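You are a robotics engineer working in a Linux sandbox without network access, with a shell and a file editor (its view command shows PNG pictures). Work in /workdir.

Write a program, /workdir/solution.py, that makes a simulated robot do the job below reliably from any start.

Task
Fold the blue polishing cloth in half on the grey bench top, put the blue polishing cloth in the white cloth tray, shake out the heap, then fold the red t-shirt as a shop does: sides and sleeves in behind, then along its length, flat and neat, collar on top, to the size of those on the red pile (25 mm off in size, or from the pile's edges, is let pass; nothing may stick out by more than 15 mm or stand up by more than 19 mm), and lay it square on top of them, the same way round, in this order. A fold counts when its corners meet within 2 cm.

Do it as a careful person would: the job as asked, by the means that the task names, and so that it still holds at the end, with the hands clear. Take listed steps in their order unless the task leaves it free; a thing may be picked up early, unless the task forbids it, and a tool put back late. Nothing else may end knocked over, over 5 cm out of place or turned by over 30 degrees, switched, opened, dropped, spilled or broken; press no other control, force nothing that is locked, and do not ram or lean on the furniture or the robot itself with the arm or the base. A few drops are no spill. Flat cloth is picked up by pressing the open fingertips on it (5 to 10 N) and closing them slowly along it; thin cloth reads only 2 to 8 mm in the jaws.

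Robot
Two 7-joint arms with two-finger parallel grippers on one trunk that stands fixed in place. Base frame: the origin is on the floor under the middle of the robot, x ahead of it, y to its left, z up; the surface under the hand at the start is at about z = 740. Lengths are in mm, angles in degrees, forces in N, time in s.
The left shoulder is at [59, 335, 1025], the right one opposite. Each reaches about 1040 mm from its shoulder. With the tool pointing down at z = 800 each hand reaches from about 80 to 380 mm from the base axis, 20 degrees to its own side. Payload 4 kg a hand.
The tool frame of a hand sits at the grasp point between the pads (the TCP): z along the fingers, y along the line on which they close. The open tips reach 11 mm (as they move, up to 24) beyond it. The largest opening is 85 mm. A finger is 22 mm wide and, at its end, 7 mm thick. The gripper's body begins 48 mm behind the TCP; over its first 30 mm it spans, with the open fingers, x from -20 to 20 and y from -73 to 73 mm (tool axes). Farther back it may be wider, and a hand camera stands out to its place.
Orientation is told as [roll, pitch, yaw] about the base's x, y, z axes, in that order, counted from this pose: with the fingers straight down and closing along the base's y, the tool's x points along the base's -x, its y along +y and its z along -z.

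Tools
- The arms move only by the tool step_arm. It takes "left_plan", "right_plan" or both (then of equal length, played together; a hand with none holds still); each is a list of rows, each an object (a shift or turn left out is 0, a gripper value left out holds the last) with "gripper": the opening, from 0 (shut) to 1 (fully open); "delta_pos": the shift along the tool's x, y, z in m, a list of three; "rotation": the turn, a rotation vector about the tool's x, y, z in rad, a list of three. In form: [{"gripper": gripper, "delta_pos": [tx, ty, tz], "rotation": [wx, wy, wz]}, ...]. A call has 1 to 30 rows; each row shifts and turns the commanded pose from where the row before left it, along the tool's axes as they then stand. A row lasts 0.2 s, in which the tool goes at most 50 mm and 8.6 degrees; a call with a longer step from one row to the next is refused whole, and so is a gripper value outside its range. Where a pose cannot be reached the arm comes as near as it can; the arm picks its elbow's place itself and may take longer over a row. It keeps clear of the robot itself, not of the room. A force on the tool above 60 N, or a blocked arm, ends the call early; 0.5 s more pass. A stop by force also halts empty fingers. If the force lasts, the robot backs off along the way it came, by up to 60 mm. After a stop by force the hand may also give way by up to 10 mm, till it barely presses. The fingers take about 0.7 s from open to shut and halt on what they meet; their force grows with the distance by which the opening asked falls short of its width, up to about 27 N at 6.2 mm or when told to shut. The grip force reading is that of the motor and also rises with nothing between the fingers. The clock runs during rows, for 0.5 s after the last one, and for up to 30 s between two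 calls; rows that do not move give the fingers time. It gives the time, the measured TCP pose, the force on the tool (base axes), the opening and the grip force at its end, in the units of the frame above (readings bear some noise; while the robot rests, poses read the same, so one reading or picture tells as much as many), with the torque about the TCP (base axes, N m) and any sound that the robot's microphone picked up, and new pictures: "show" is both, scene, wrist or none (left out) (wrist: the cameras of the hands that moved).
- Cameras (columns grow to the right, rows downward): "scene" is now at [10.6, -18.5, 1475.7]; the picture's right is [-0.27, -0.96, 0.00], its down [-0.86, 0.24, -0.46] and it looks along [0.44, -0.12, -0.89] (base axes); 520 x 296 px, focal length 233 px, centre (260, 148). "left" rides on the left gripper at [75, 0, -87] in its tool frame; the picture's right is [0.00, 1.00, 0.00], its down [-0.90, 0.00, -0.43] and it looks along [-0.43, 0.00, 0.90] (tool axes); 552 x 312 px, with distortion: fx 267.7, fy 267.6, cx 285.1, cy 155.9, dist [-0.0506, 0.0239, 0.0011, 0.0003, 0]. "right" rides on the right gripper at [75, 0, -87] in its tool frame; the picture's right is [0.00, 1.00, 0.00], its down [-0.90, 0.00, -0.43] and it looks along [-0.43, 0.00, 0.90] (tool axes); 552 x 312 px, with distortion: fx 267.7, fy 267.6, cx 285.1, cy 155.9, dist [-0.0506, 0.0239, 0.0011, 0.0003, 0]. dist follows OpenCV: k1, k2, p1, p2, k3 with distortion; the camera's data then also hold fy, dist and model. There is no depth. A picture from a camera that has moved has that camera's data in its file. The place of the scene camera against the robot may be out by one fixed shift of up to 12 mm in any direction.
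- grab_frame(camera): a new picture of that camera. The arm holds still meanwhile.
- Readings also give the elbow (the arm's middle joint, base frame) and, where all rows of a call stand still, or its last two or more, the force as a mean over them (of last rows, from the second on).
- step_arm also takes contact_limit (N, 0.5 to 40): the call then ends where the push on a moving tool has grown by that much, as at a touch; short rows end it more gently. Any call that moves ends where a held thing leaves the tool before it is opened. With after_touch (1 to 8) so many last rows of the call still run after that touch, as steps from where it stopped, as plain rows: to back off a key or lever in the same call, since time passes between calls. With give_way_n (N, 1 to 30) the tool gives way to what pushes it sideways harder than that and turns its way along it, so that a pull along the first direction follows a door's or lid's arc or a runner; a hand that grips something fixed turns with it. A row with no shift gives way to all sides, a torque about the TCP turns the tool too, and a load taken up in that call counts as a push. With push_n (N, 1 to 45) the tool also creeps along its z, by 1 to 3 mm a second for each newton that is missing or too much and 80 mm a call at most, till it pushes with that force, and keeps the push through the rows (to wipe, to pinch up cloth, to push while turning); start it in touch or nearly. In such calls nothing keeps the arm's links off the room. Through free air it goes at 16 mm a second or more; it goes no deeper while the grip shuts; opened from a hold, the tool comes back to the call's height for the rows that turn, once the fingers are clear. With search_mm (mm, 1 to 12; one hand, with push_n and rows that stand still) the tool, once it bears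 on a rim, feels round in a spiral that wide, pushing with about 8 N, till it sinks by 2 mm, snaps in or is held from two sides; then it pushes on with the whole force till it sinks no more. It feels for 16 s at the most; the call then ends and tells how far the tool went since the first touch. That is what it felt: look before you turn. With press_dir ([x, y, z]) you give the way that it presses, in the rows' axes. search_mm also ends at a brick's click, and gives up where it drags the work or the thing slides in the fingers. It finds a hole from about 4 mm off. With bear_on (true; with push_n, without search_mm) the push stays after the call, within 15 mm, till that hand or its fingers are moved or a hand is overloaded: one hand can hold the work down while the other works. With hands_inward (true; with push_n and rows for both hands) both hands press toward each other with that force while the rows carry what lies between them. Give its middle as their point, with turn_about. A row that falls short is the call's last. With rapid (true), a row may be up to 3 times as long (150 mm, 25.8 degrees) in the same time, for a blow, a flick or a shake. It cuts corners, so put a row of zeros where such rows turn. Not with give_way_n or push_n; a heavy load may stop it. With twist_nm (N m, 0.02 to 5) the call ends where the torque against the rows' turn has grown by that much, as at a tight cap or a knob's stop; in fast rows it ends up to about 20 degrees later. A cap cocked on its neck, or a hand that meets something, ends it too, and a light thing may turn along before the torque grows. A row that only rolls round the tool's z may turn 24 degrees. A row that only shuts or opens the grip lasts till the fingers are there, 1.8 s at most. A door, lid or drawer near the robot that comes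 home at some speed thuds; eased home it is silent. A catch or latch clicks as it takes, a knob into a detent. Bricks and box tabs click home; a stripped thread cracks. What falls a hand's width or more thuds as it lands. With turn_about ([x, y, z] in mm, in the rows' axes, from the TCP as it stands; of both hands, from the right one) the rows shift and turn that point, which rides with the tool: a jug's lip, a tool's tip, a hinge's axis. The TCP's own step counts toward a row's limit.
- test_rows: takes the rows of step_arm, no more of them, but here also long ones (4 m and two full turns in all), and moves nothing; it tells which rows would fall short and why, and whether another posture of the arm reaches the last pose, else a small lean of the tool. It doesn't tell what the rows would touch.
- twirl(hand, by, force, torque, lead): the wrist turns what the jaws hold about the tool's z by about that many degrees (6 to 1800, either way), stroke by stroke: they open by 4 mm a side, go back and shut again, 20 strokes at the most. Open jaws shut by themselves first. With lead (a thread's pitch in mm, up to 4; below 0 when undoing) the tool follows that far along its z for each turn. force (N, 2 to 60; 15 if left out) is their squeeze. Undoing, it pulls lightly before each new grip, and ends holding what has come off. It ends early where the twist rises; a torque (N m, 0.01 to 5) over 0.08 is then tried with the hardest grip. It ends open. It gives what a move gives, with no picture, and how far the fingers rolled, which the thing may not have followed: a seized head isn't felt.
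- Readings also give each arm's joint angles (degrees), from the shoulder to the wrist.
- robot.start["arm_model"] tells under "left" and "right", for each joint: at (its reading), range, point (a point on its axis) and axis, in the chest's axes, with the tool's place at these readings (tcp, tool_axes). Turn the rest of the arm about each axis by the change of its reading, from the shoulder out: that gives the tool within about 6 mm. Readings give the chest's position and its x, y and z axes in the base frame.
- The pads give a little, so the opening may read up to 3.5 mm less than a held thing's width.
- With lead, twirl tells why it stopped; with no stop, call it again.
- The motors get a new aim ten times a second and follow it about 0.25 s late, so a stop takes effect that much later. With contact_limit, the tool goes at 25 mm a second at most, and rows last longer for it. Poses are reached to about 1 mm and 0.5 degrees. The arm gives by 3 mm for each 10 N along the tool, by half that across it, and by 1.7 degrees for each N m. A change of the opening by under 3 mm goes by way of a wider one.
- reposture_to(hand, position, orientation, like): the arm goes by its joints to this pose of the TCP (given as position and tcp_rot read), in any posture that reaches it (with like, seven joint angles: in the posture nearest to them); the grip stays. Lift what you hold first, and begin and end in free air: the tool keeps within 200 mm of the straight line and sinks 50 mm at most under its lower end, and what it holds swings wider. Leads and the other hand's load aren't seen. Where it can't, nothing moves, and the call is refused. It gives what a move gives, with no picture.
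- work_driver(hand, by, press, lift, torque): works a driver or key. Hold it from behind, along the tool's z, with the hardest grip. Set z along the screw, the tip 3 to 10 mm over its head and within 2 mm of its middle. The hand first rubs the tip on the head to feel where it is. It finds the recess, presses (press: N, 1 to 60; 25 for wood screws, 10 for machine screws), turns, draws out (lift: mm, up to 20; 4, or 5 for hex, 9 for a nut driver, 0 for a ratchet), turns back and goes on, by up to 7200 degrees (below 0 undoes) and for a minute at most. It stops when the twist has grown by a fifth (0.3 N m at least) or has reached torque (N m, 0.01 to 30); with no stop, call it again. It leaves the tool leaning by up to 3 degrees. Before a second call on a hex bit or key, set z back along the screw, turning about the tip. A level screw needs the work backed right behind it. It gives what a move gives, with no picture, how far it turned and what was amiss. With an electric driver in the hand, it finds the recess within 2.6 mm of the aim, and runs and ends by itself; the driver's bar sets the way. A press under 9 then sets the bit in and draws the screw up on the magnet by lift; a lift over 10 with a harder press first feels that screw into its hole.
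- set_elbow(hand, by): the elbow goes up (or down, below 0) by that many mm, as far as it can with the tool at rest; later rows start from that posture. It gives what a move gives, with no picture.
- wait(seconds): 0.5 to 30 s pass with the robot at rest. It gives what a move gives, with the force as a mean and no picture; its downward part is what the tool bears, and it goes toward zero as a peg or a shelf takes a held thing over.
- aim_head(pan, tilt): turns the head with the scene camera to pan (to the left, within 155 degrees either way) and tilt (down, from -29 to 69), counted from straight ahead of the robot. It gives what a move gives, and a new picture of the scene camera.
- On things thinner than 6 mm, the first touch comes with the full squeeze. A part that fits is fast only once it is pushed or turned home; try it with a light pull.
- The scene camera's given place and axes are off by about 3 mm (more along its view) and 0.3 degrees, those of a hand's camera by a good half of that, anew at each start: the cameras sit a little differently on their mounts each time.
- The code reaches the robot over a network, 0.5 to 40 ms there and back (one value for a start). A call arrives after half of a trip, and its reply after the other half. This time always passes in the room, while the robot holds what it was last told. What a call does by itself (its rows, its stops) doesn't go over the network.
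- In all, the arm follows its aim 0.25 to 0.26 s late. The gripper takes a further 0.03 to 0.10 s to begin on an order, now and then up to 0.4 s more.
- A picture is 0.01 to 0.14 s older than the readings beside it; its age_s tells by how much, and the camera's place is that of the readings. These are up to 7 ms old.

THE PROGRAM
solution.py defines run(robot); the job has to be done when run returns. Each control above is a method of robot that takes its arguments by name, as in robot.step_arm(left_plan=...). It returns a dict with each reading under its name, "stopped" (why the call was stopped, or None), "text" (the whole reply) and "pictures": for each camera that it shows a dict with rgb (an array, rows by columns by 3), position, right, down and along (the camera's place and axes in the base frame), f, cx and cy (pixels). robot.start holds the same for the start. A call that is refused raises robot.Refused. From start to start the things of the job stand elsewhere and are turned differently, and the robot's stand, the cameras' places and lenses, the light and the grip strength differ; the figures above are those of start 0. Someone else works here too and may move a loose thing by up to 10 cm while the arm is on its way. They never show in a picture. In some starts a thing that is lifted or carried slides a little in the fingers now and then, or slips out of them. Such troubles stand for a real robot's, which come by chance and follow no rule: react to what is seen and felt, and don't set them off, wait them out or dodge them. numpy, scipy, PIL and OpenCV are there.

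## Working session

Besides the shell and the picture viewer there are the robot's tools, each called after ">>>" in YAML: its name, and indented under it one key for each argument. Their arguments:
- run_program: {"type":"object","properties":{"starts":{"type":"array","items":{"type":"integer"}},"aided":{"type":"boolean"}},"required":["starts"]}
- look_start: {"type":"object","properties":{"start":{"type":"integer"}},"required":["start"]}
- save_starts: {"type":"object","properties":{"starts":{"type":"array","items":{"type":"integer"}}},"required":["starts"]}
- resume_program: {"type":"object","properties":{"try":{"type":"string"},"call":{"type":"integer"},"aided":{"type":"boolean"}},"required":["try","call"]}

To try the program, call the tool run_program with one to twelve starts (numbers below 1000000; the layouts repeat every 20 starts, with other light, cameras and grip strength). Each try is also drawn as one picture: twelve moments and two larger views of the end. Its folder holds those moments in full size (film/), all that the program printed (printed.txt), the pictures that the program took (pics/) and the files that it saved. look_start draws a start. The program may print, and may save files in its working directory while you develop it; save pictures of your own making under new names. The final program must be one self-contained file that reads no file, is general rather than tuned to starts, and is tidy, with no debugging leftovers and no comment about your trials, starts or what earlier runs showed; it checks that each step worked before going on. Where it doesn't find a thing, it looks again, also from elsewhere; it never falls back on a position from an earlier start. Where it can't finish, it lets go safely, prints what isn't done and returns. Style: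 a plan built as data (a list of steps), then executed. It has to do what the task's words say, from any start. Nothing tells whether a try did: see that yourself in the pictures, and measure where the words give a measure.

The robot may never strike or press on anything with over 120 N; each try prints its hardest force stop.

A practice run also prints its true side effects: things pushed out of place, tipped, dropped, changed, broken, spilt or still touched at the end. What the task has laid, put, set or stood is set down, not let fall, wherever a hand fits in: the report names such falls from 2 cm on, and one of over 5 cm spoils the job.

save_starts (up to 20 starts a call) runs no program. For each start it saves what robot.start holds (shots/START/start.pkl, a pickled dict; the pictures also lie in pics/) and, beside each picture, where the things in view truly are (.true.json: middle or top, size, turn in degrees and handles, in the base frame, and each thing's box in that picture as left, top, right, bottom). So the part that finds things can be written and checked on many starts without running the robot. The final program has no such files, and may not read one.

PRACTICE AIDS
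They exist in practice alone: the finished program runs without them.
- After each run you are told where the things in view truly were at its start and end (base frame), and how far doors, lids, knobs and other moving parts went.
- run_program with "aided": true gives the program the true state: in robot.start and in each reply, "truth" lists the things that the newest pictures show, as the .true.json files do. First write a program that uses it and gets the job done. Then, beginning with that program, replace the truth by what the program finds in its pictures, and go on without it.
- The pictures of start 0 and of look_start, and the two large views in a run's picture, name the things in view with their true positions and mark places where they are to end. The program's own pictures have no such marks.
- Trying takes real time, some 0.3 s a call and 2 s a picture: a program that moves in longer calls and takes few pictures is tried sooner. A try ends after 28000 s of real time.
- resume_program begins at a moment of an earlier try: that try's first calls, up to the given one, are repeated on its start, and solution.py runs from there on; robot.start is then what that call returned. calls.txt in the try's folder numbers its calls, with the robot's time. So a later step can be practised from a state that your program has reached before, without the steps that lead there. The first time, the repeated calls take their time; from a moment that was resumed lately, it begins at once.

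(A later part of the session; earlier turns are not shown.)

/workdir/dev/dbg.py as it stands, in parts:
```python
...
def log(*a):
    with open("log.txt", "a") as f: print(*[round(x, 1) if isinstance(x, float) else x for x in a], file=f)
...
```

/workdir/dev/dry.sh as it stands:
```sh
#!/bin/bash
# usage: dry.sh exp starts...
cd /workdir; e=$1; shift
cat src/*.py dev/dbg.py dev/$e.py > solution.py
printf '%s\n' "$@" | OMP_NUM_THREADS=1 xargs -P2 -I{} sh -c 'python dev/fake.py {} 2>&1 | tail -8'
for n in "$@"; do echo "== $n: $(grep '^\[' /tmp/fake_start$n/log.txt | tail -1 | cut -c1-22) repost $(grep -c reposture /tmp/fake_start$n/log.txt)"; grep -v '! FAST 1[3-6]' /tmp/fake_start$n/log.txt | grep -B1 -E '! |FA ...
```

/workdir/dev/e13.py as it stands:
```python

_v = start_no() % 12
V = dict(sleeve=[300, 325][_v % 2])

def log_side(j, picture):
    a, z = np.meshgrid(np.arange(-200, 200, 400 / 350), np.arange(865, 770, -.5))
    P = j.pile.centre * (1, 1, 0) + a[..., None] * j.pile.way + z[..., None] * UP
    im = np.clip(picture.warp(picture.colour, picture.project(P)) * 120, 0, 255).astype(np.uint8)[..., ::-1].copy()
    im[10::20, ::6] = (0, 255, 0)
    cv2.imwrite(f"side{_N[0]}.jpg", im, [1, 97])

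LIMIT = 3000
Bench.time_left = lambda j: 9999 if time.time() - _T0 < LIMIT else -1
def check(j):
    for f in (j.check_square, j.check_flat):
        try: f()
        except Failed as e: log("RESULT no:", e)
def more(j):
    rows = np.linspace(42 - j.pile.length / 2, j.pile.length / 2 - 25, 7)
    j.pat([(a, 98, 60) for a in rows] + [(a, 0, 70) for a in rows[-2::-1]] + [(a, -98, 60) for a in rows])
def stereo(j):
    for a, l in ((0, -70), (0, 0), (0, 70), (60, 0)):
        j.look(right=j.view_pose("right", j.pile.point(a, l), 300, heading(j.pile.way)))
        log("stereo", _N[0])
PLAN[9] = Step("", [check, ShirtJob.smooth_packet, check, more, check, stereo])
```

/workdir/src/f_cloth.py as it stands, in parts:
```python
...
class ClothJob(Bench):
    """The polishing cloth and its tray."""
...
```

```bash
cd /workdir && sed -n '/STEP true_up/,/STEP park/p' /tmp/fake_start98/log.txt | grep -v 'see v\|press' | sed 's/ F\[[^]]*\]//g; s/ o[0-9.]* / /g; s/ [0-9]*s t=/ /' | cut -c1-160; grep 'stow_cloth/release' runs/018_start8[4-9]/log.txt | sed 's/ F\[[^]]*\]//g' | cut -c40-200
```

```text
STEP true_up_camera 15
[16 21.7] begin/reposture reposture_to | l [600,340,1096] j[6,35,34,53,147,-101,-71]
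[17 22.4] close_up/begin 1 | l [600,340,1096] j[6,35,34,53,147,-101,-71] | r [500,-325,1172] j[-26,18,-4,73,-35,97,101]
[19 37.3] begin/reposture reposture_to | l [600,240,1096] j[8,39,-24,46,-151,-103,67]
[20 38.0] close_up/begin 1 | l [600,240,1096] j[8,39,-24,46,-151,-103,67] | r [500,-325,1172] j[-26,18,-4,73,-35,97,101]
RESULT camera 0.1 0.2 718.0 290.4 100.1
STEP fold_cloth 21
[22 40.7] close_up/begin 11 | l [668,290,1089] j[-17,37,-47,58,-148,-80,158] | r [500,-325,1172] j[-26,18,-4,73,-35,97,101]
RESULT cloth True 102.3
[24 43.4] pinch/begin 11 | l [721,393,891] j[-13,59,-25,42,-159,-82,88]
[25 46.0] begin/reposture reposture_to | r [714,140,879] j[15,70,-21,38,-26,58,79]
[26 46.7] pinch/begin 1 | l [721,393,891] j[-13,59,-25,42,-159,-82,88] | r [714,140,879] j[15,70,-21,38,-26,58,79]
[29 48.0] halve/pinch 4 | l [721,394,777] j[-14,66,-24,50,-157,-68,86] | r [715,174,780] j[19,80,-21,31,-26,54,82]
[30 49.1] halve/pinch 3 | l [721,394,763] j[-14,67,-24,50,-156,-67,86] | r [715,174,766] j[19,82,-21,30,-26,54,83]
[32 51.7] pinch/stroke 7 | l [721,393,762] j[-14,67,-24,50,-156,-67,86] | r [715,173,764] j[19,82,-22,31,-26,53,83]
[33 57.2] halve/carry 25 | l [720,274,766] j[26,56,29,108,-157,27,46] | r [722,54,767] j[-12,85,-60,84,-17,-12,146]
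[34 59.5] halve/release 9 | l [708,274,934] j[17,32,14,106,-142,2,43] | r [709,54,936] j[-10,60,-54,89,-32,-3,139]
[35 62.8] close_up/begin 14 | l [714,170,1083] j[-1,46,-51,45,-136,-84,147] | r [500,-325,1172] j[-40,20,-24,72,-29,94,96]
STEP fetch_tray 36
[37 77.2] begin/reposture reposture_to | l [502,468,1176] j[-44,30,-13,54,152,-109,-75]
[38 80.7] close_up/begin 15 | r [340,228,1041] j[49,36,-29,62,20,70,-12]
[39 81.4] close_up/begin 1 | l [502,468,1176] j[-44,30,-13,54,152,-109,-75] | r [340,228,1041] j[49,36,-29,62,20,70,-12]
[41 83.3] slide_tray/begin 7 | l [502,468,1176] j[-44,30,-13,54,152,-109,-75] | r [381,115,905] j[55,35,-9,88,21,52,-68]
[42 84.6] fetch_tray/slide_tray 4 | r [381,115,800] j[57,44,-5,94,25,37,-74]
[43 86.1] fetch_tray/slide_tray 5 | r [381,115,775] j[58,46,-4,95,26,34,-76]
[44 87.2] slide_tray/carry 3 | r [381,115,775] j[58,46,-4,95,26,34,-76]
[45 88.5] slide_tray/carry 4 | r [491,63,775] j[45,49,-5,88,25,36,-67]
[46 90.6] slide_tray/release 8 | r [491,63,935] j[42,36,-10,79,20,58,-59]
[47 92.5] close_up/begin 7 | l [502,468,1176] j[-44,30,-13,54,152,-109,-75] | r [459,181,1041] j[40,40,-28,56,20,73,-11]
STEP stow_cloth 48
[49 95.6] close_up/begin 13 | r [500,-325,1172] j[-52,24,-46,72,-20,90,89]
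[50 111.0] begin/reposture reposture_to | l [714,172,1085] j[7,41,-24,46,-157,-79,156]
[51 111.7] close_up/begin 1 | l [714,172,1085] j[7,41,-24,46,-157,-79,156] | r [500,-325,1172] j[-52,24,-46,72,-20,90,89]
[53 117.9] begin/reposture reposture_to | l [685,272,906] j[-14,37,-32,99,-119,-26,33]
[54 120.8] pinch/begin 12 | r [679,76,906] j[38,50,-8,64,40,47,24]
[55 121.5] pinch/begin 1 | l [685,272,906] j[-14,37,-32,99,-119,-26,33] | r [679,76,906] j[38,50,-8,64,40,47,24]
[58 123.0] stow_cloth/pinch 5 | l [712,271,788] j[2,48,-8,98,-96,-8,5] | r [705,76,788] j[39,62,-4,63,44,37,18]
[59 124.1] stow_cloth/pinch 3 | l [712,271,774] j[4,49,-4,98,-83,-5,-10] | r [706,76,774] j[39,63,-4,63,44,36,17]
[60 126.4] pinch/stroke 9 | l [729,270,764] j[5,52,-3,95,-94,-5,0] | r [723,75,764] j[38,65,-4,59,43,37,19]
RESULT edge 3.0 3.0
[61 130.9] stow_cloth/carry 20 | l [433,317,774] j[-19,37,-29,138,-56,-21,-35] | r [431,122,773] j[67,49,5,96,50,31,-17]
[62 134.4] stow_cloth/release 15 | l [421,317,937] j[68,7,73,131,-17,29,-73] | r [418,122,938] j[63,33,-4,90,39,51,0] 
    ! FAST 21
STEP check_stowed 62
[63 137.7] close_up/begin 14 | l [447,220,1060] j[80,4,65,104,1,60,-16] | r [501,-325,1172] j[-22,18,2,73,-37,98,102]
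RESULT stowed True -34.0
STEP park_tray 64
] stow_cloth/release 10 | l [418,317,937] o16.1 j[32,4,31,130,-3,29,-88] | r [412,124,939] o16.2 j[68,33,3,90,34,50,3]
.7] stow_cloth/release 9 | l [425,321,936] o16.1 j[12,4,12,129,-2,27,-88] | r [414,128,939] o16.0 j[60,34,-10,88,43,54,-3]
7] stow_cloth/release 10 | l [419,315,934] o16.3 j[37,4,36,130,-4,28,-88] | r [413,124,938] o16.1 j[70,33,5,90,33,49,4]
1] stow_cloth/release 9 | l [413,320,936] o16.3 j[-1,4,-4,129,2,29,-94] | r [408,128,935] o15.9 j[54,36,-21,89,50,57,-9]
] stow_cloth/release 9 | l [417,314,937] o15.8 j[13,4,11,129,-2,29,-89] | r [415,123,936] o16.1 j[59,34,-11,89,43,54,-3]
.4] stow_cloth/release 9 | l [416,314,938] o16.0 j[21,4,18,129,0,29,-92] | r [413,124,939] o16.1 j[60,34,-9,89,42,53,-2]
```

```bash
cd /workdir && cat >> dev/e13.py <<'E'

class Stop(Exception): pass
def _stop(*a): raise Stop()
ClothJob.open_cloth = _stop
_run = run
def run(robot):
    try: _run(robot)
    except Stop: log("RESULT stop")
E
LINES_MAX=4 dev/dry.sh e13 102 103
```

```text
The job is done.
The job is done.
== 102: [269 25s t=625.6] clos repost 24
[62] stow_cloth/release 15 | l [421,317,937] j[68,7,73,131,-17,29,-73] | r [418,122,937] j[63,33,-5,90,39,51,0] 
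    ! FAST 19
[159] spread/carry 30 | l [691,179,1043] j[-26,42,-65,79,43,50,-51] | r [272,197,1043] j[35,16,-36,110,12,12,-146] 
    ! MISS right 5
== 103: [263 24s t=580.3] clos repost 21
[152] spread/carry 30 | l [702,275,1124] j[-43,36,-67,78,25,44,0] | r [276,290,1119] j[41,22,-38,91,27,24,-110] 
    ! MISS right 5
```

>>> run_program:
  starts: [96,97,98,99,100,101,102,103,104,105,106,107]
  aided: true

```text
start 96: the program ran to its end; ended at 837 s after 342 calls; force stops 0; side effects: none; picture: runs/019_start96/film.png
truly, at the start (base frame, mm): blue polishing cloth middle [722.0, 288.0, 741.0], its own corners [[594.0, 419.0, 742.0], [589.0, 169.0, 741.0], [842.0, 162.0, 741.0], [846.0, 412.0, 741.0]], 100% lying open; grey bench top top [598.0, -165.0, 740.0], turned -90.0 degrees; white cloth tray top [451.0, 261.0, 744.0], turned -88.0 degrees; red t-shirt middle [462.0, -157.0, 794.0], its own corners (two of the hem, then the upper outer ends) [[380.0, -118.0, 742.0], [405.0, -136.0, 742.0], [374.0, -205.0, 766.0], [385.0, -198.0, 741.0]], the middle of its top edge [492.0, -167.0, 827.0], 10% lying open; white cloth tray middle [451.0, 261.0, 752.0], turned -88.0 degrees
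truly, at the end (base frame, mm): blue polishing cloth middle [448.0, 265.0, 746.0], its own corners [[500.0, 397.0, 745.0], [515.0, 147.0, 745.0], [515.0, 147.0, 747.0], [495.0, 395.0, 747.0]], 54% lying open; grey bench top top [598.0, -165.0, 740.0], turned -90.0 degrees; white cloth tray top [450.0, 261.0, 744.0], turned -87.0 degrees; red t-shirt middle [469.0, -579.0, 799.0], its own corners (two of the hem, then the upper outer ends) [[599.0, -475.0, 795.0], [610.0, -603.0, 795.0], [558.0, -538.0, 804.0], [528.0, -550.0, 792.0]], the middle of its top edge [644.0, -571.0, 789.0], 28% lying open; white cloth tray middle [450.0, 261.0, 752.0], turned -87.0 degrees
Could not lay the t-shirt flat: the t-shirt does not come to lie flat.
The job is done.

start 97: the program ran to its end; ended at 358 s after 272 calls; force stops 0; side effects: sl tee on the floor; picture: runs/019_start97/film.png
truly, at the start (base frame, mm): blue polishing cloth middle [722.0, 288.0, 741.0], its own corners [[594.0, 419.0, 742.0], [589.0, 169.0, 741.0], [842.0, 162.0, 741.0], [846.0, 412.0, 741.0]], 100% lying open; white cloth tray top [415.0, 282.0, 744.0], turned -109.0 degrees; red t-shirt middle [462.0, -157.0, 794.0], its own corners (two of the hem, then the upper outer ends) [[380.0, -118.0, 742.0], [405.0, -136.0, 742.0], [374.0, -205.0, 766.0], [385.0, -198.0, 741.0]], the middle of its top edge [492.0, -167.0, 827.0], 10% lying open; white cloth tray middle [415.0, 282.0, 752.0], turned -109.0 degrees
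truly, at the end (base frame, mm): blue polishing cloth middle [415.0, 278.0, 746.0], its own corners [[514.0, 380.0, 745.0], [435.0, 143.0, 745.0], [433.0, 145.0, 747.0], [507.0, 381.0, 747.0]], 54% lying open; grey bench top top [598.0, -165.0, 740.0], turned -90.0 degrees; white cloth tray top [417.0, 279.0, 744.0], turned -109.0 degrees; white cloth tray middle [417.0, 279.0, 752.0], turned -109.0 degrees
Could not shake out the heap: the robot stopped (stopped in row 3 (left hand): the held thing left the tool; the commanded pose is now the measured one).
Could not shake out the heap: the red t-shirt is not to be seen.
Could not shake out the heap: the red t-shirt is not to be seen.
Could not shake out the heap: the red t-shirt is not to be seen.
Could not shake out the heap: the red t-shirt is not to be seen.
Could not shake out the heap: the red t-shirt is not to be seen.
Could not shake out the heap: the red t-shirt is not to be seen.
Could not shake out the heap: the red t-shirt is not to be seen.
Could not shake out the heap: the red t-shirt is not to be seen.
Could not shake out the heap: the red t-shirt is not to be seen.
Could not shake out the heap: the red t-shirt is not to be seen.
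Could not shake out the heap: the red t-shirt is not to be seen.
Not done: shake out the heap; lay the t-shirt flat; fold its sides and sleeves in behind; see that it is as wide as the pile; fold it along its length and lay it on the pile;

start 98: the program ran to its end; ended at 827 s after 335 calls; force stops 0; side effects: sl tee is still touched; picture: runs/019_start98/film.png
truly, at the start (base frame, mm): blue polishing cloth middle [722.0, 288.0, 741.0], its own corners [[594.0, 419.0, 742.0], [589.0, 169.0, 741.0], [842.0, 162.0, 741.0], [846.0, 412.0, 741.0]], 100% lying open; grey bench top top [598.0, -165.0, 740.0], turned -90.0 degrees; white cloth tray top [364.0, 271.0, 744.0], turned -84.0 degrees; red t-shirt middle [477.0, -154.0, 794.0], its own corners (two of the hem, then the upper outer ends) [[560.0, -193.0, 742.0], [535.0, -175.0, 742.0], [566.0, -105.0, 766.0], [555.0, -113.0, 741.0]], the middle of its top edge [448.0, -144.0, 827.0], 10% lying open; white cloth tray middle [364.0, 271.0, 752.0], turned -84.0 degrees
truly, at the end (base frame, mm): blue polishing cloth middle [364.0, 275.0, 746.0], its own corners [[413.0, 406.0, 745.0], [433.0, 157.0, 745.0], [435.0, 160.0, 747.0], [408.0, 407.0, 746.0]], 54% lying open; grey bench top top [598.0, -165.0, 740.0], turned -90.0 degrees; white cloth tray top [363.0, 273.0, 744.0], turned -84.0 degrees; red t-shirt middle [259.0, 117.0, 751.0], its own corners (two of the hem, then the upper outer ends) [[184.0, 363.0, 716.0], [218.0, 146.0, 741.0], [456.0, -219.0, 748.0], [207.0, 388.0, 759.0]], the middle of its top edge [213.0, 33.0, 773.0], 24% lying open; white cloth tray middle [363.0, 273.0, 752.0], turned -84.0 degrees
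Could not shake out the heap: it takes too long.
Not done: shake out the heap; lay the t-shirt flat; fold its sides and sleeves in behind; see that it is as wide as the pile; fold it along its length and lay it on the pile;

start 99: the program ran to its end; ended at 599 s after 248 calls; force stops 0; side effects: none; picture: runs/019_start99/film.png
truly, at the start (base frame, mm): blue polishing cloth middle [722.0, 288.0, 741.0], its own corners [[594.0, 419.0, 742.0], [589.0, 170.0, 741.0], [842.0, 163.0, 741.0], [846.0, 412.0, 741.0]], 100% lying open; grey bench top top [598.0, -165.0, 740.0], turned -90.0 degrees; white cloth tray top [463.0, 231.0, 744.0], turned -92.0 degrees; red t-shirt middle [462.0, -132.0, 784.0], its own corners (two of the hem, then the upper outer ends) [[368.0, -140.0, 743.0], [472.0, -114.0, 742.0], [381.0, -258.0, 752.0], [393.0, -73.0, 741.0]], the middle of its top edge [571.0, -164.0, 744.0], 12% lying open; white cloth tray middle [463.0, 231.0, 752.0], turned -92.0 degrees
truly, at the end (base frame, mm): blue polishing cloth middle [459.0, 228.0, 746.0], its own corners [[520.0, 357.0, 745.0], [519.0, 107.0, 745.0], [519.0, 106.0, 746.0], [514.0, 354.0, 747.0]], 54% lying open; grey bench top top [598.0, -165.0, 740.0], turned -90.0 degrees; white cloth tray top [460.0, 229.0, 744.0], turned -91.0 degrees; red t-shirt middle [483.0, -534.0, 798.0], its own corners (two of the hem, then the upper outer ends) [[609.0, -430.0, 792.0], [644.0, -537.0, 792.0], [569.0, -472.0, 799.0], [538.0, -509.0, 792.0]], the middle of its top edge [651.0, -498.0, 790.0], 28% lying open; white cloth tray middle [460.0, 229.0, 752.0], turned -91.0 degrees; folded red t-shirt middle [497.0, -528.0, 777.0], turned -73.0 degrees
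The job is done.

start 100: the program ran to its end; ended at 863 s after 342 calls; force stops 0; side effects: none; picture: runs/019_start100/film.png
truly, at the start (base frame, mm): blue polishing cloth middle [722.0, 288.0, 741.0], its own corners [[594.0, 419.0, 742.0], [589.0, 169.0, 741.0], [842.0, 162.0, 741.0], [846.0, 412.0, 741.0]], 100% lying open; white cloth tray top [427.0, 221.0, 744.0], turned -101.0 degrees; red t-shirt middle [462.0, -133.0, 784.0], its own corners (two of the hem, then the upper outer ends) [[368.0, -140.0, 743.0], [472.0, -114.0, 742.0], [381.0, -258.0, 752.0], [393.0, -73.0, 741.0]], the middle of its top edge [571.0, -164.0, 744.0], 12% lying open; white cloth tray middle [427.0, 221.0, 752.0], turned -101.0 degrees
truly, at the end (base frame, mm): blue polishing cloth middle [425.0, 224.0, 746.0], its own corners [[509.0, 340.0, 745.0], [463.0, 94.0, 745.0], [459.0, 94.0, 747.0], [502.0, 336.0, 747.0]], 54% lying open; grey bench top top [598.0, -165.0, 740.0], turned -90.0 degrees; white cloth tray top [426.0, 223.0, 744.0], turned -101.0 degrees; red t-shirt middle [303.0, 149.0, 757.0], its own corners (two of the hem, then the upper outer ends) [[339.0, -258.0, 753.0], [368.0, 69.0, 741.0], [361.0, 445.0, 749.0], [298.0, 78.0, 760.0]], the middle of its top edge [350.0, 360.0, 772.0], 29% lying open; white cloth tray middle [426.0, 223.0, 752.0], turned -101.0 degrees
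Could not shake out the heap: it takes too long.
Not done: shake out the heap; lay the t-shirt flat; fold its sides and sleeves in behind; see that it is as wide as the pile; fold it along its length and lay it on the pile;

start 101: the program ran to its end; ended at 674 s after 254 calls; force stops 0; side effects: none; picture: runs/019_start101/film.png
truly, at the start (base frame, mm): blue polishing cloth middle [722.0, 288.0, 741.0], its own corners [[594.0, 419.0, 742.0], [589.0, 169.0, 741.0], [842.0, 162.0, 741.0], [846.0, 412.0, 741.0]], 100% lying open; white cloth tray top [368.0, 218.0, 744.0], turned -76.0 degrees; red t-shirt middle [462.0, -133.0, 784.0], its own corners (two of the hem, then the upper outer ends) [[368.0, -140.0, 743.0], [472.0, -114.0, 742.0], [381.0, -258.0, 752.0], [393.0, -73.0, 741.0]], the middle of its top edge [571.0, -164.0, 744.0], 12% lying open; white cloth tray middle [368.0, 218.0, 752.0], turned -76.0 degrees
truly, at the end (base frame, mm): blue polishing cloth middle [362.0, 218.0, 746.0], its own corners [[389.0, 357.0, 745.0], [450.0, 115.0, 745.0], [451.0, 116.0, 746.0], [383.0, 355.0, 747.0]], 54% lying open; grey bench top top [598.0, -165.0, 740.0], turned -90.0 degrees; white cloth tray top [367.0, 219.0, 744.0], turned -76.0 degrees; red t-shirt middle [482.0, -526.0, 797.0], its own corners (two of the hem, then the upper outer ends) [[610.0, -425.0, 795.0], [628.0, -571.0, 796.0], [566.0, -501.0, 797.0], [550.0, -486.0, 792.0]], the middle of its top edge [655.0, -496.0, 789.0], 29% lying open; white cloth tray middle [367.0, 219.0, 752.0], turned -76.0 degrees; folded red t-shirt middle [494.0, -524.0, 777.0], turned -77.0 degrees
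The job is done.

start 102: the program ran to its end; ended at 951 s after 395 calls; force stops 0; side effects: none; picture: runs/019_start102/film.png
truly, at the start (base frame, mm): blue polishing cloth middle [722.0, 288.0, 741.0], its own corners [[594.0, 419.0, 742.0], [589.0, 169.0, 741.0], [842.0, 162.0, 741.0], [846.0, 412.0, 741.0]], 100% lying open; grey bench top top [598.0, -165.0, 740.0], turned -90.0 degrees; white cloth tray top [421.0, 247.0, 744.0], turned -107.0 degrees; red t-shirt middle [477.0, -154.0, 794.0], its own corners (two of the hem, then the upper outer ends) [[560.0, -193.0, 742.0], [535.0, -175.0, 742.0], [566.0, -105.0, 766.0], [555.0, -113.0, 741.0]], the middle of its top edge [448.0, -144.0, 827.0], 10% lying open; white cloth tray middle [421.0, 247.0, 752.0], turned -107.0 degrees
truly, at the end (base frame, mm): blue polishing cloth middle [422.0, 249.0, 746.0], its own corners [[519.0, 351.0, 745.0], [441.0, 114.0, 745.0], [442.0, 116.0, 747.0], [512.0, 354.0, 747.0]], 54% lying open; grey bench top top [598.0, -165.0, 740.0], turned -90.0 degrees; white cloth tray top [423.0, 248.0, 744.0], turned -108.0 degrees; red t-shirt middle [505.0, -535.0, 799.0], its own corners (two of the hem, then the upper outer ends) [[663.0, -489.0, 795.0], [651.0, -617.0, 789.0], [595.0, -550.0, 802.0], [584.0, -537.0, 792.0]], the middle of its top edge [672.0, -577.0, 789.0], 28% lying open; white cloth tray middle [423.0, 248.0, 752.0], turned -108.0 degrees
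The job is done.

start 103: the program ran to its end; ended at 644 s after 268 calls; force stops 0; side effects: none; picture: runs/019_start103/film.png
truly, at the start (base frame, mm): blue polishing cloth middle [722.0, 288.0, 741.0], its own corners [[594.0, 419.0, 742.0], [589.0, 170.0, 741.0], [842.0, 163.0, 741.0], [846.0, 412.0, 741.0]], 100% lying open; grey bench top top [598.0, -165.0, 740.0], turned -90.0 degrees; white cloth tray top [418.0, 247.0, 744.0], turned -80.0 degrees; red t-shirt middle [462.0, -132.0, 784.0], its own corners (two of the hem, then the upper outer ends) [[368.0, -140.0, 743.0], [472.0, -114.0, 742.0], [381.0, -258.0, 752.0], [393.0, -73.0, 741.0]], the middle of its top edge [571.0, -164.0, 744.0], 12% lying open; white cloth tray middle [418.0, 247.0, 752.0], turned -80.0 degrees
truly, at the end (base frame, mm): blue polishing cloth middle [412.0, 250.0, 746.0], its own corners [[445.0, 388.0, 745.0], [496.0, 143.0, 745.0], [496.0, 144.0, 747.0], [439.0, 385.0, 747.0]], 54% lying open; grey bench top top [598.0, -165.0, 740.0], turned -90.0 degrees; white cloth tray top [415.0, 247.0, 744.0], turned -80.0 degrees; red t-shirt middle [454.0, -586.0, 799.0], its own corners (two of the hem, then the upper outer ends) [[590.0, -539.0, 790.0], [580.0, -668.0, 795.0], [543.0, -539.0, 808.0], [521.0, -561.0, 794.0]], the middle of its top edge [628.0, -587.0, 799.0], 28% lying open; white cloth tray middle [415.0, 247.0, 752.0], turned -80.0 degrees
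The job is done.

start 104: the program ran to its end; ended at 828 s after 319 calls; force stops 0; side effects: none; picture: runs/019_start104/film.png
truly, at the start (base frame, mm): blue polishing cloth middle [722.0, 288.0, 741.0], its own corners [[594.0, 419.0, 742.0], [589.0, 169.0, 741.0], [842.0, 162.0, 741.0], [846.0, 412.0, 741.0]], 100% lying open; white cloth tray top [350.0, 286.0, 744.0], turned -81.0 degrees; red t-shirt middle [462.0, -157.0, 794.0], its own corners (two of the hem, then the upper outer ends) [[380.0, -118.0, 742.0], [405.0, -136.0, 742.0], [374.0, -205.0, 766.0], [385.0, -198.0, 741.0]], the middle of its top edge [492.0, -167.0, 827.0], 10% lying open; white cloth tray middle [350.0, 286.0, 752.0], turned -81.0 degrees
truly, at the end (base frame, mm): blue polishing cloth middle [347.0, 292.0, 746.0], its own corners [[386.0, 428.0, 745.0], [427.0, 182.0, 745.0], [426.0, 183.0, 747.0], [380.0, 426.0, 747.0]], 53% lying open; grey bench top top [598.0, -165.0, 740.0], turned -90.0 degrees; white cloth tray top [350.0, 291.0, 744.0], turned -80.0 degrees; red t-shirt middle [494.0, -603.0, 798.0], its own corners (two of the hem, then the upper outer ends) [[627.0, -522.0, 789.0], [640.0, -642.0, 794.0], [593.0, -604.0, 806.0], [568.0, -597.0, 793.0]], the middle of its top edge [661.0, -571.0, 789.0], 29% lying open; white cloth tray middle [350.0, 291.0, 752.0], turned -80.0 degrees
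The job is done.

start 105: the program ran to its end; ended at 871 s after 338 calls; force stops 0; side effects: none; picture: runs/019_start105/film.png
truly, at the start (base frame, mm): blue polishing cloth middle [722.0, 288.0, 741.0], its own corners [[594.0, 419.0, 742.0], [589.0, 169.0, 741.0], [842.0, 162.0, 741.0], [846.0, 412.0, 741.0]], 100% lying open; white cloth tray top [354.0, 212.0, 744.0], turned -93.0 degrees; red t-shirt middle [462.0, -133.0, 784.0], its own corners (two of the hem, then the upper outer ends) [[368.0, -140.0, 743.0], [472.0, -114.0, 742.0], [381.0, -258.0, 752.0], [393.0, -73.0, 741.0]], the middle of its top edge [571.0, -164.0, 744.0], 12% lying open; white cloth tray middle [354.0, 212.0, 752.0], turned -93.0 degrees
truly, at the end (base frame, mm): blue polishing cloth middle [354.0, 219.0, 746.0], its own corners [[423.0, 344.0, 745.0], [409.0, 94.0, 745.0], [402.0, 92.0, 747.0], [416.0, 340.0, 747.0]], 54% lying open; grey bench top top [598.0, -165.0, 740.0], turned -90.0 degrees; white cloth tray top [354.0, 217.0, 744.0], turned -93.0 degrees; red t-shirt middle [487.0, -574.0, 800.0], its own corners (two of the hem, then the upper outer ends) [[584.0, -469.0, 795.0], [626.0, -566.0, 792.0], [552.0, -492.0, 806.0], [540.0, -548.0, 798.0]], the middle of its top edge [658.0, -529.0, 789.0], 28% lying open; white cloth tray middle [354.0, 217.0, 752.0], turned -93.0 degrees
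Could not shake out the heap: the robot stopped (stopped in row 21 (left hand): the held thing left the tool; the commanded pose is now the measured one).
The job is done.

start 106: the program ran to its end; ended at 661 s after 247 calls; force stops 0; side effects: none; picture: runs/019_start106/film.png
truly, at the start (base frame, mm): blue polishing cloth middle [722.0, 288.0, 741.0], its own corners [[594.0, 419.0, 742.0], [589.0, 169.0, 741.0], [842.0, 162.0, 741.0], [846.0, 412.0, 741.0]], 100% lying open; grey bench top top [598.0, -165.0, 740.0], turned -90.0 degrees; white cloth tray top [439.0, 267.0, 744.0], turned -94.0 degrees; red t-shirt middle [478.0, -178.0, 784.0], its own corners (two of the hem, then the upper outer ends) [[572.0, -170.0, 743.0], [468.0, -196.0, 742.0], [559.0, -53.0, 752.0], [547.0, -237.0, 741.0]], the middle of its top edge [369.0, -146.0, 744.0], 12% lying open; white cloth tray middle [439.0, 267.0, 752.0], turned -94.0 degrees
truly, at the end (base frame, mm): blue polishing cloth middle [436.0, 272.0, 746.0], its own corners [[507.0, 396.0, 745.0], [488.0, 147.0, 745.0], [486.0, 146.0, 746.0], [500.0, 395.0, 747.0]], 53% lying open; grey bench top top [598.0, -165.0, 740.0], turned -90.0 degrees; white cloth tray top [437.0, 270.0, 744.0], turned -94.0 degrees; red t-shirt middle [451.0, -612.0, 798.0], its own corners (two of the hem, then the upper outer ends) [[591.0, -534.0, 790.0], [604.0, -661.0, 795.0], [554.0, -580.0, 804.0], [510.0, -597.0, 792.0]], the middle of its top edge [614.0, -591.0, 789.0], 28% lying open; white cloth tray middle [437.0, 270.0, 752.0], turned -94.0 degrees
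The job is done.

start 107: the program ran to its end; ended at 554 s after 238 calls; force stops 0; side effects: none; picture: runs/019_start107/film.png
truly, at the start (base frame, mm): blue polishing cloth middle [722.0, 288.0, 741.0], its own corners [[594.0, 419.0, 742.0], [589.0, 169.0, 741.0], [842.0, 162.0, 741.0], [846.0, 412.0, 741.0]], 100% lying open; grey bench top top [598.0, -165.0, 740.0], turned -90.0 degrees; white cloth tray top [414.0, 218.0, 744.0], turned -70.0 degrees; red t-shirt middle [478.0, -178.0, 784.0], its own corners (two of the hem, then the upper outer ends) [[572.0, -170.0, 743.0], [468.0, -196.0, 742.0], [559.0, -53.0, 752.0], [547.0, -237.0, 741.0]], the middle of its top edge [369.0, -146.0, 744.0], 12% lying open; white cloth tray middle [414.0, 218.0, 752.0], turned -70.0 degrees
truly, at the end (base frame, mm): blue polishing cloth middle [417.0, 217.0, 746.0], its own corners [[434.0, 357.0, 745.0], [513.0, 120.0, 745.0], [512.0, 121.0, 747.0], [427.0, 354.0, 747.0]], 54% lying open; grey bench top top [598.0, -165.0, 740.0], turned -90.0 degrees; white cloth tray top [416.0, 219.0, 744.0], turned -70.0 degrees; red t-shirt middle [461.0, -537.0, 799.0], its own corners (two of the hem, then the upper outer ends) [[637.0, -514.0, 792.0], [545.0, -630.0, 796.0], [542.0, -566.0, 801.0], [541.0, -507.0, 794.0]], the middle of its top edge [616.0, -612.0, 789.0], 29% lying open; white cloth tray middle [416.0, 219.0, 752.0], turned -70.0 degrees
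The job is done.
```

```bash
cd /workdir; ls; wc -l src/*.py dev/*.py | tail -60; ls runs | tail -15
```

```text
dev
pics
runs
shots
solution.py
src
src_009
src_012
src_015
src_018
start0
    92 src/a_head.py
   351 src/b_motion.py
   214 src/c_vision.py
   173 src/d_skills.py
   132 src/e_job.py
   201 src/f_cloth.py
   340 src/g_shirt.py
    53 src/h_plan.py
    44 dev/base0.py
    18 dev/bstat.py
    12 dev/bv.py
    16 dev/bv2.py
    16 dev/bv3.py
    11 dev/bv4.py
    80 dev/dbg.py
    13 dev/dstat.py
    21 dev/dv.py
    37 dev/e10.py
    35 dev/e11.py
    52 dev/e12.py
    33 dev/e13.py
    42 dev/e2.py
    99 dev/e3.py
    78 dev/e4.py
    19 dev/e5.py
    39 dev/e6.py
    23 dev/e7.py
    31 dev/e8.py
    36 dev/e9.py
     4 dev/ed.py
   104 dev/fake.py
    10 dev/hv.py
    11 dev/k1.py
    24 dev/k2.py
   116 dev/lib.py
    15 dev/mont.py
    23 dev/pv.py
    16 dev/t1.py
     7 dev/t10.py
    11 dev/t11.py
    15 dev/t12.py
    12 dev/t13.py
    15 dev/t14.py
     9 dev/t15.py
    24 dev/t16.py
    17 dev/t17.py
    12 dev/t2.py
    15 dev/t3.py
    15 dev/t4.py
    10 dev/t5.py
    18 dev/t6.py
     8 dev/t7.py
    14 dev/t8.py
    15 dev/t9.py
    21 dev/tv.py
     7 dev/va.py
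    15 dev/views.py
    30 dev/vis.py
    13 dev/wv.py
  2937 total
018_start93
018_start94
018_start95
019_start100
019_start101
019_start102
019_start103
019_start104
019_start105
019_start106
019_start107
019_start96
019_start97
019_start98
019_start99
```

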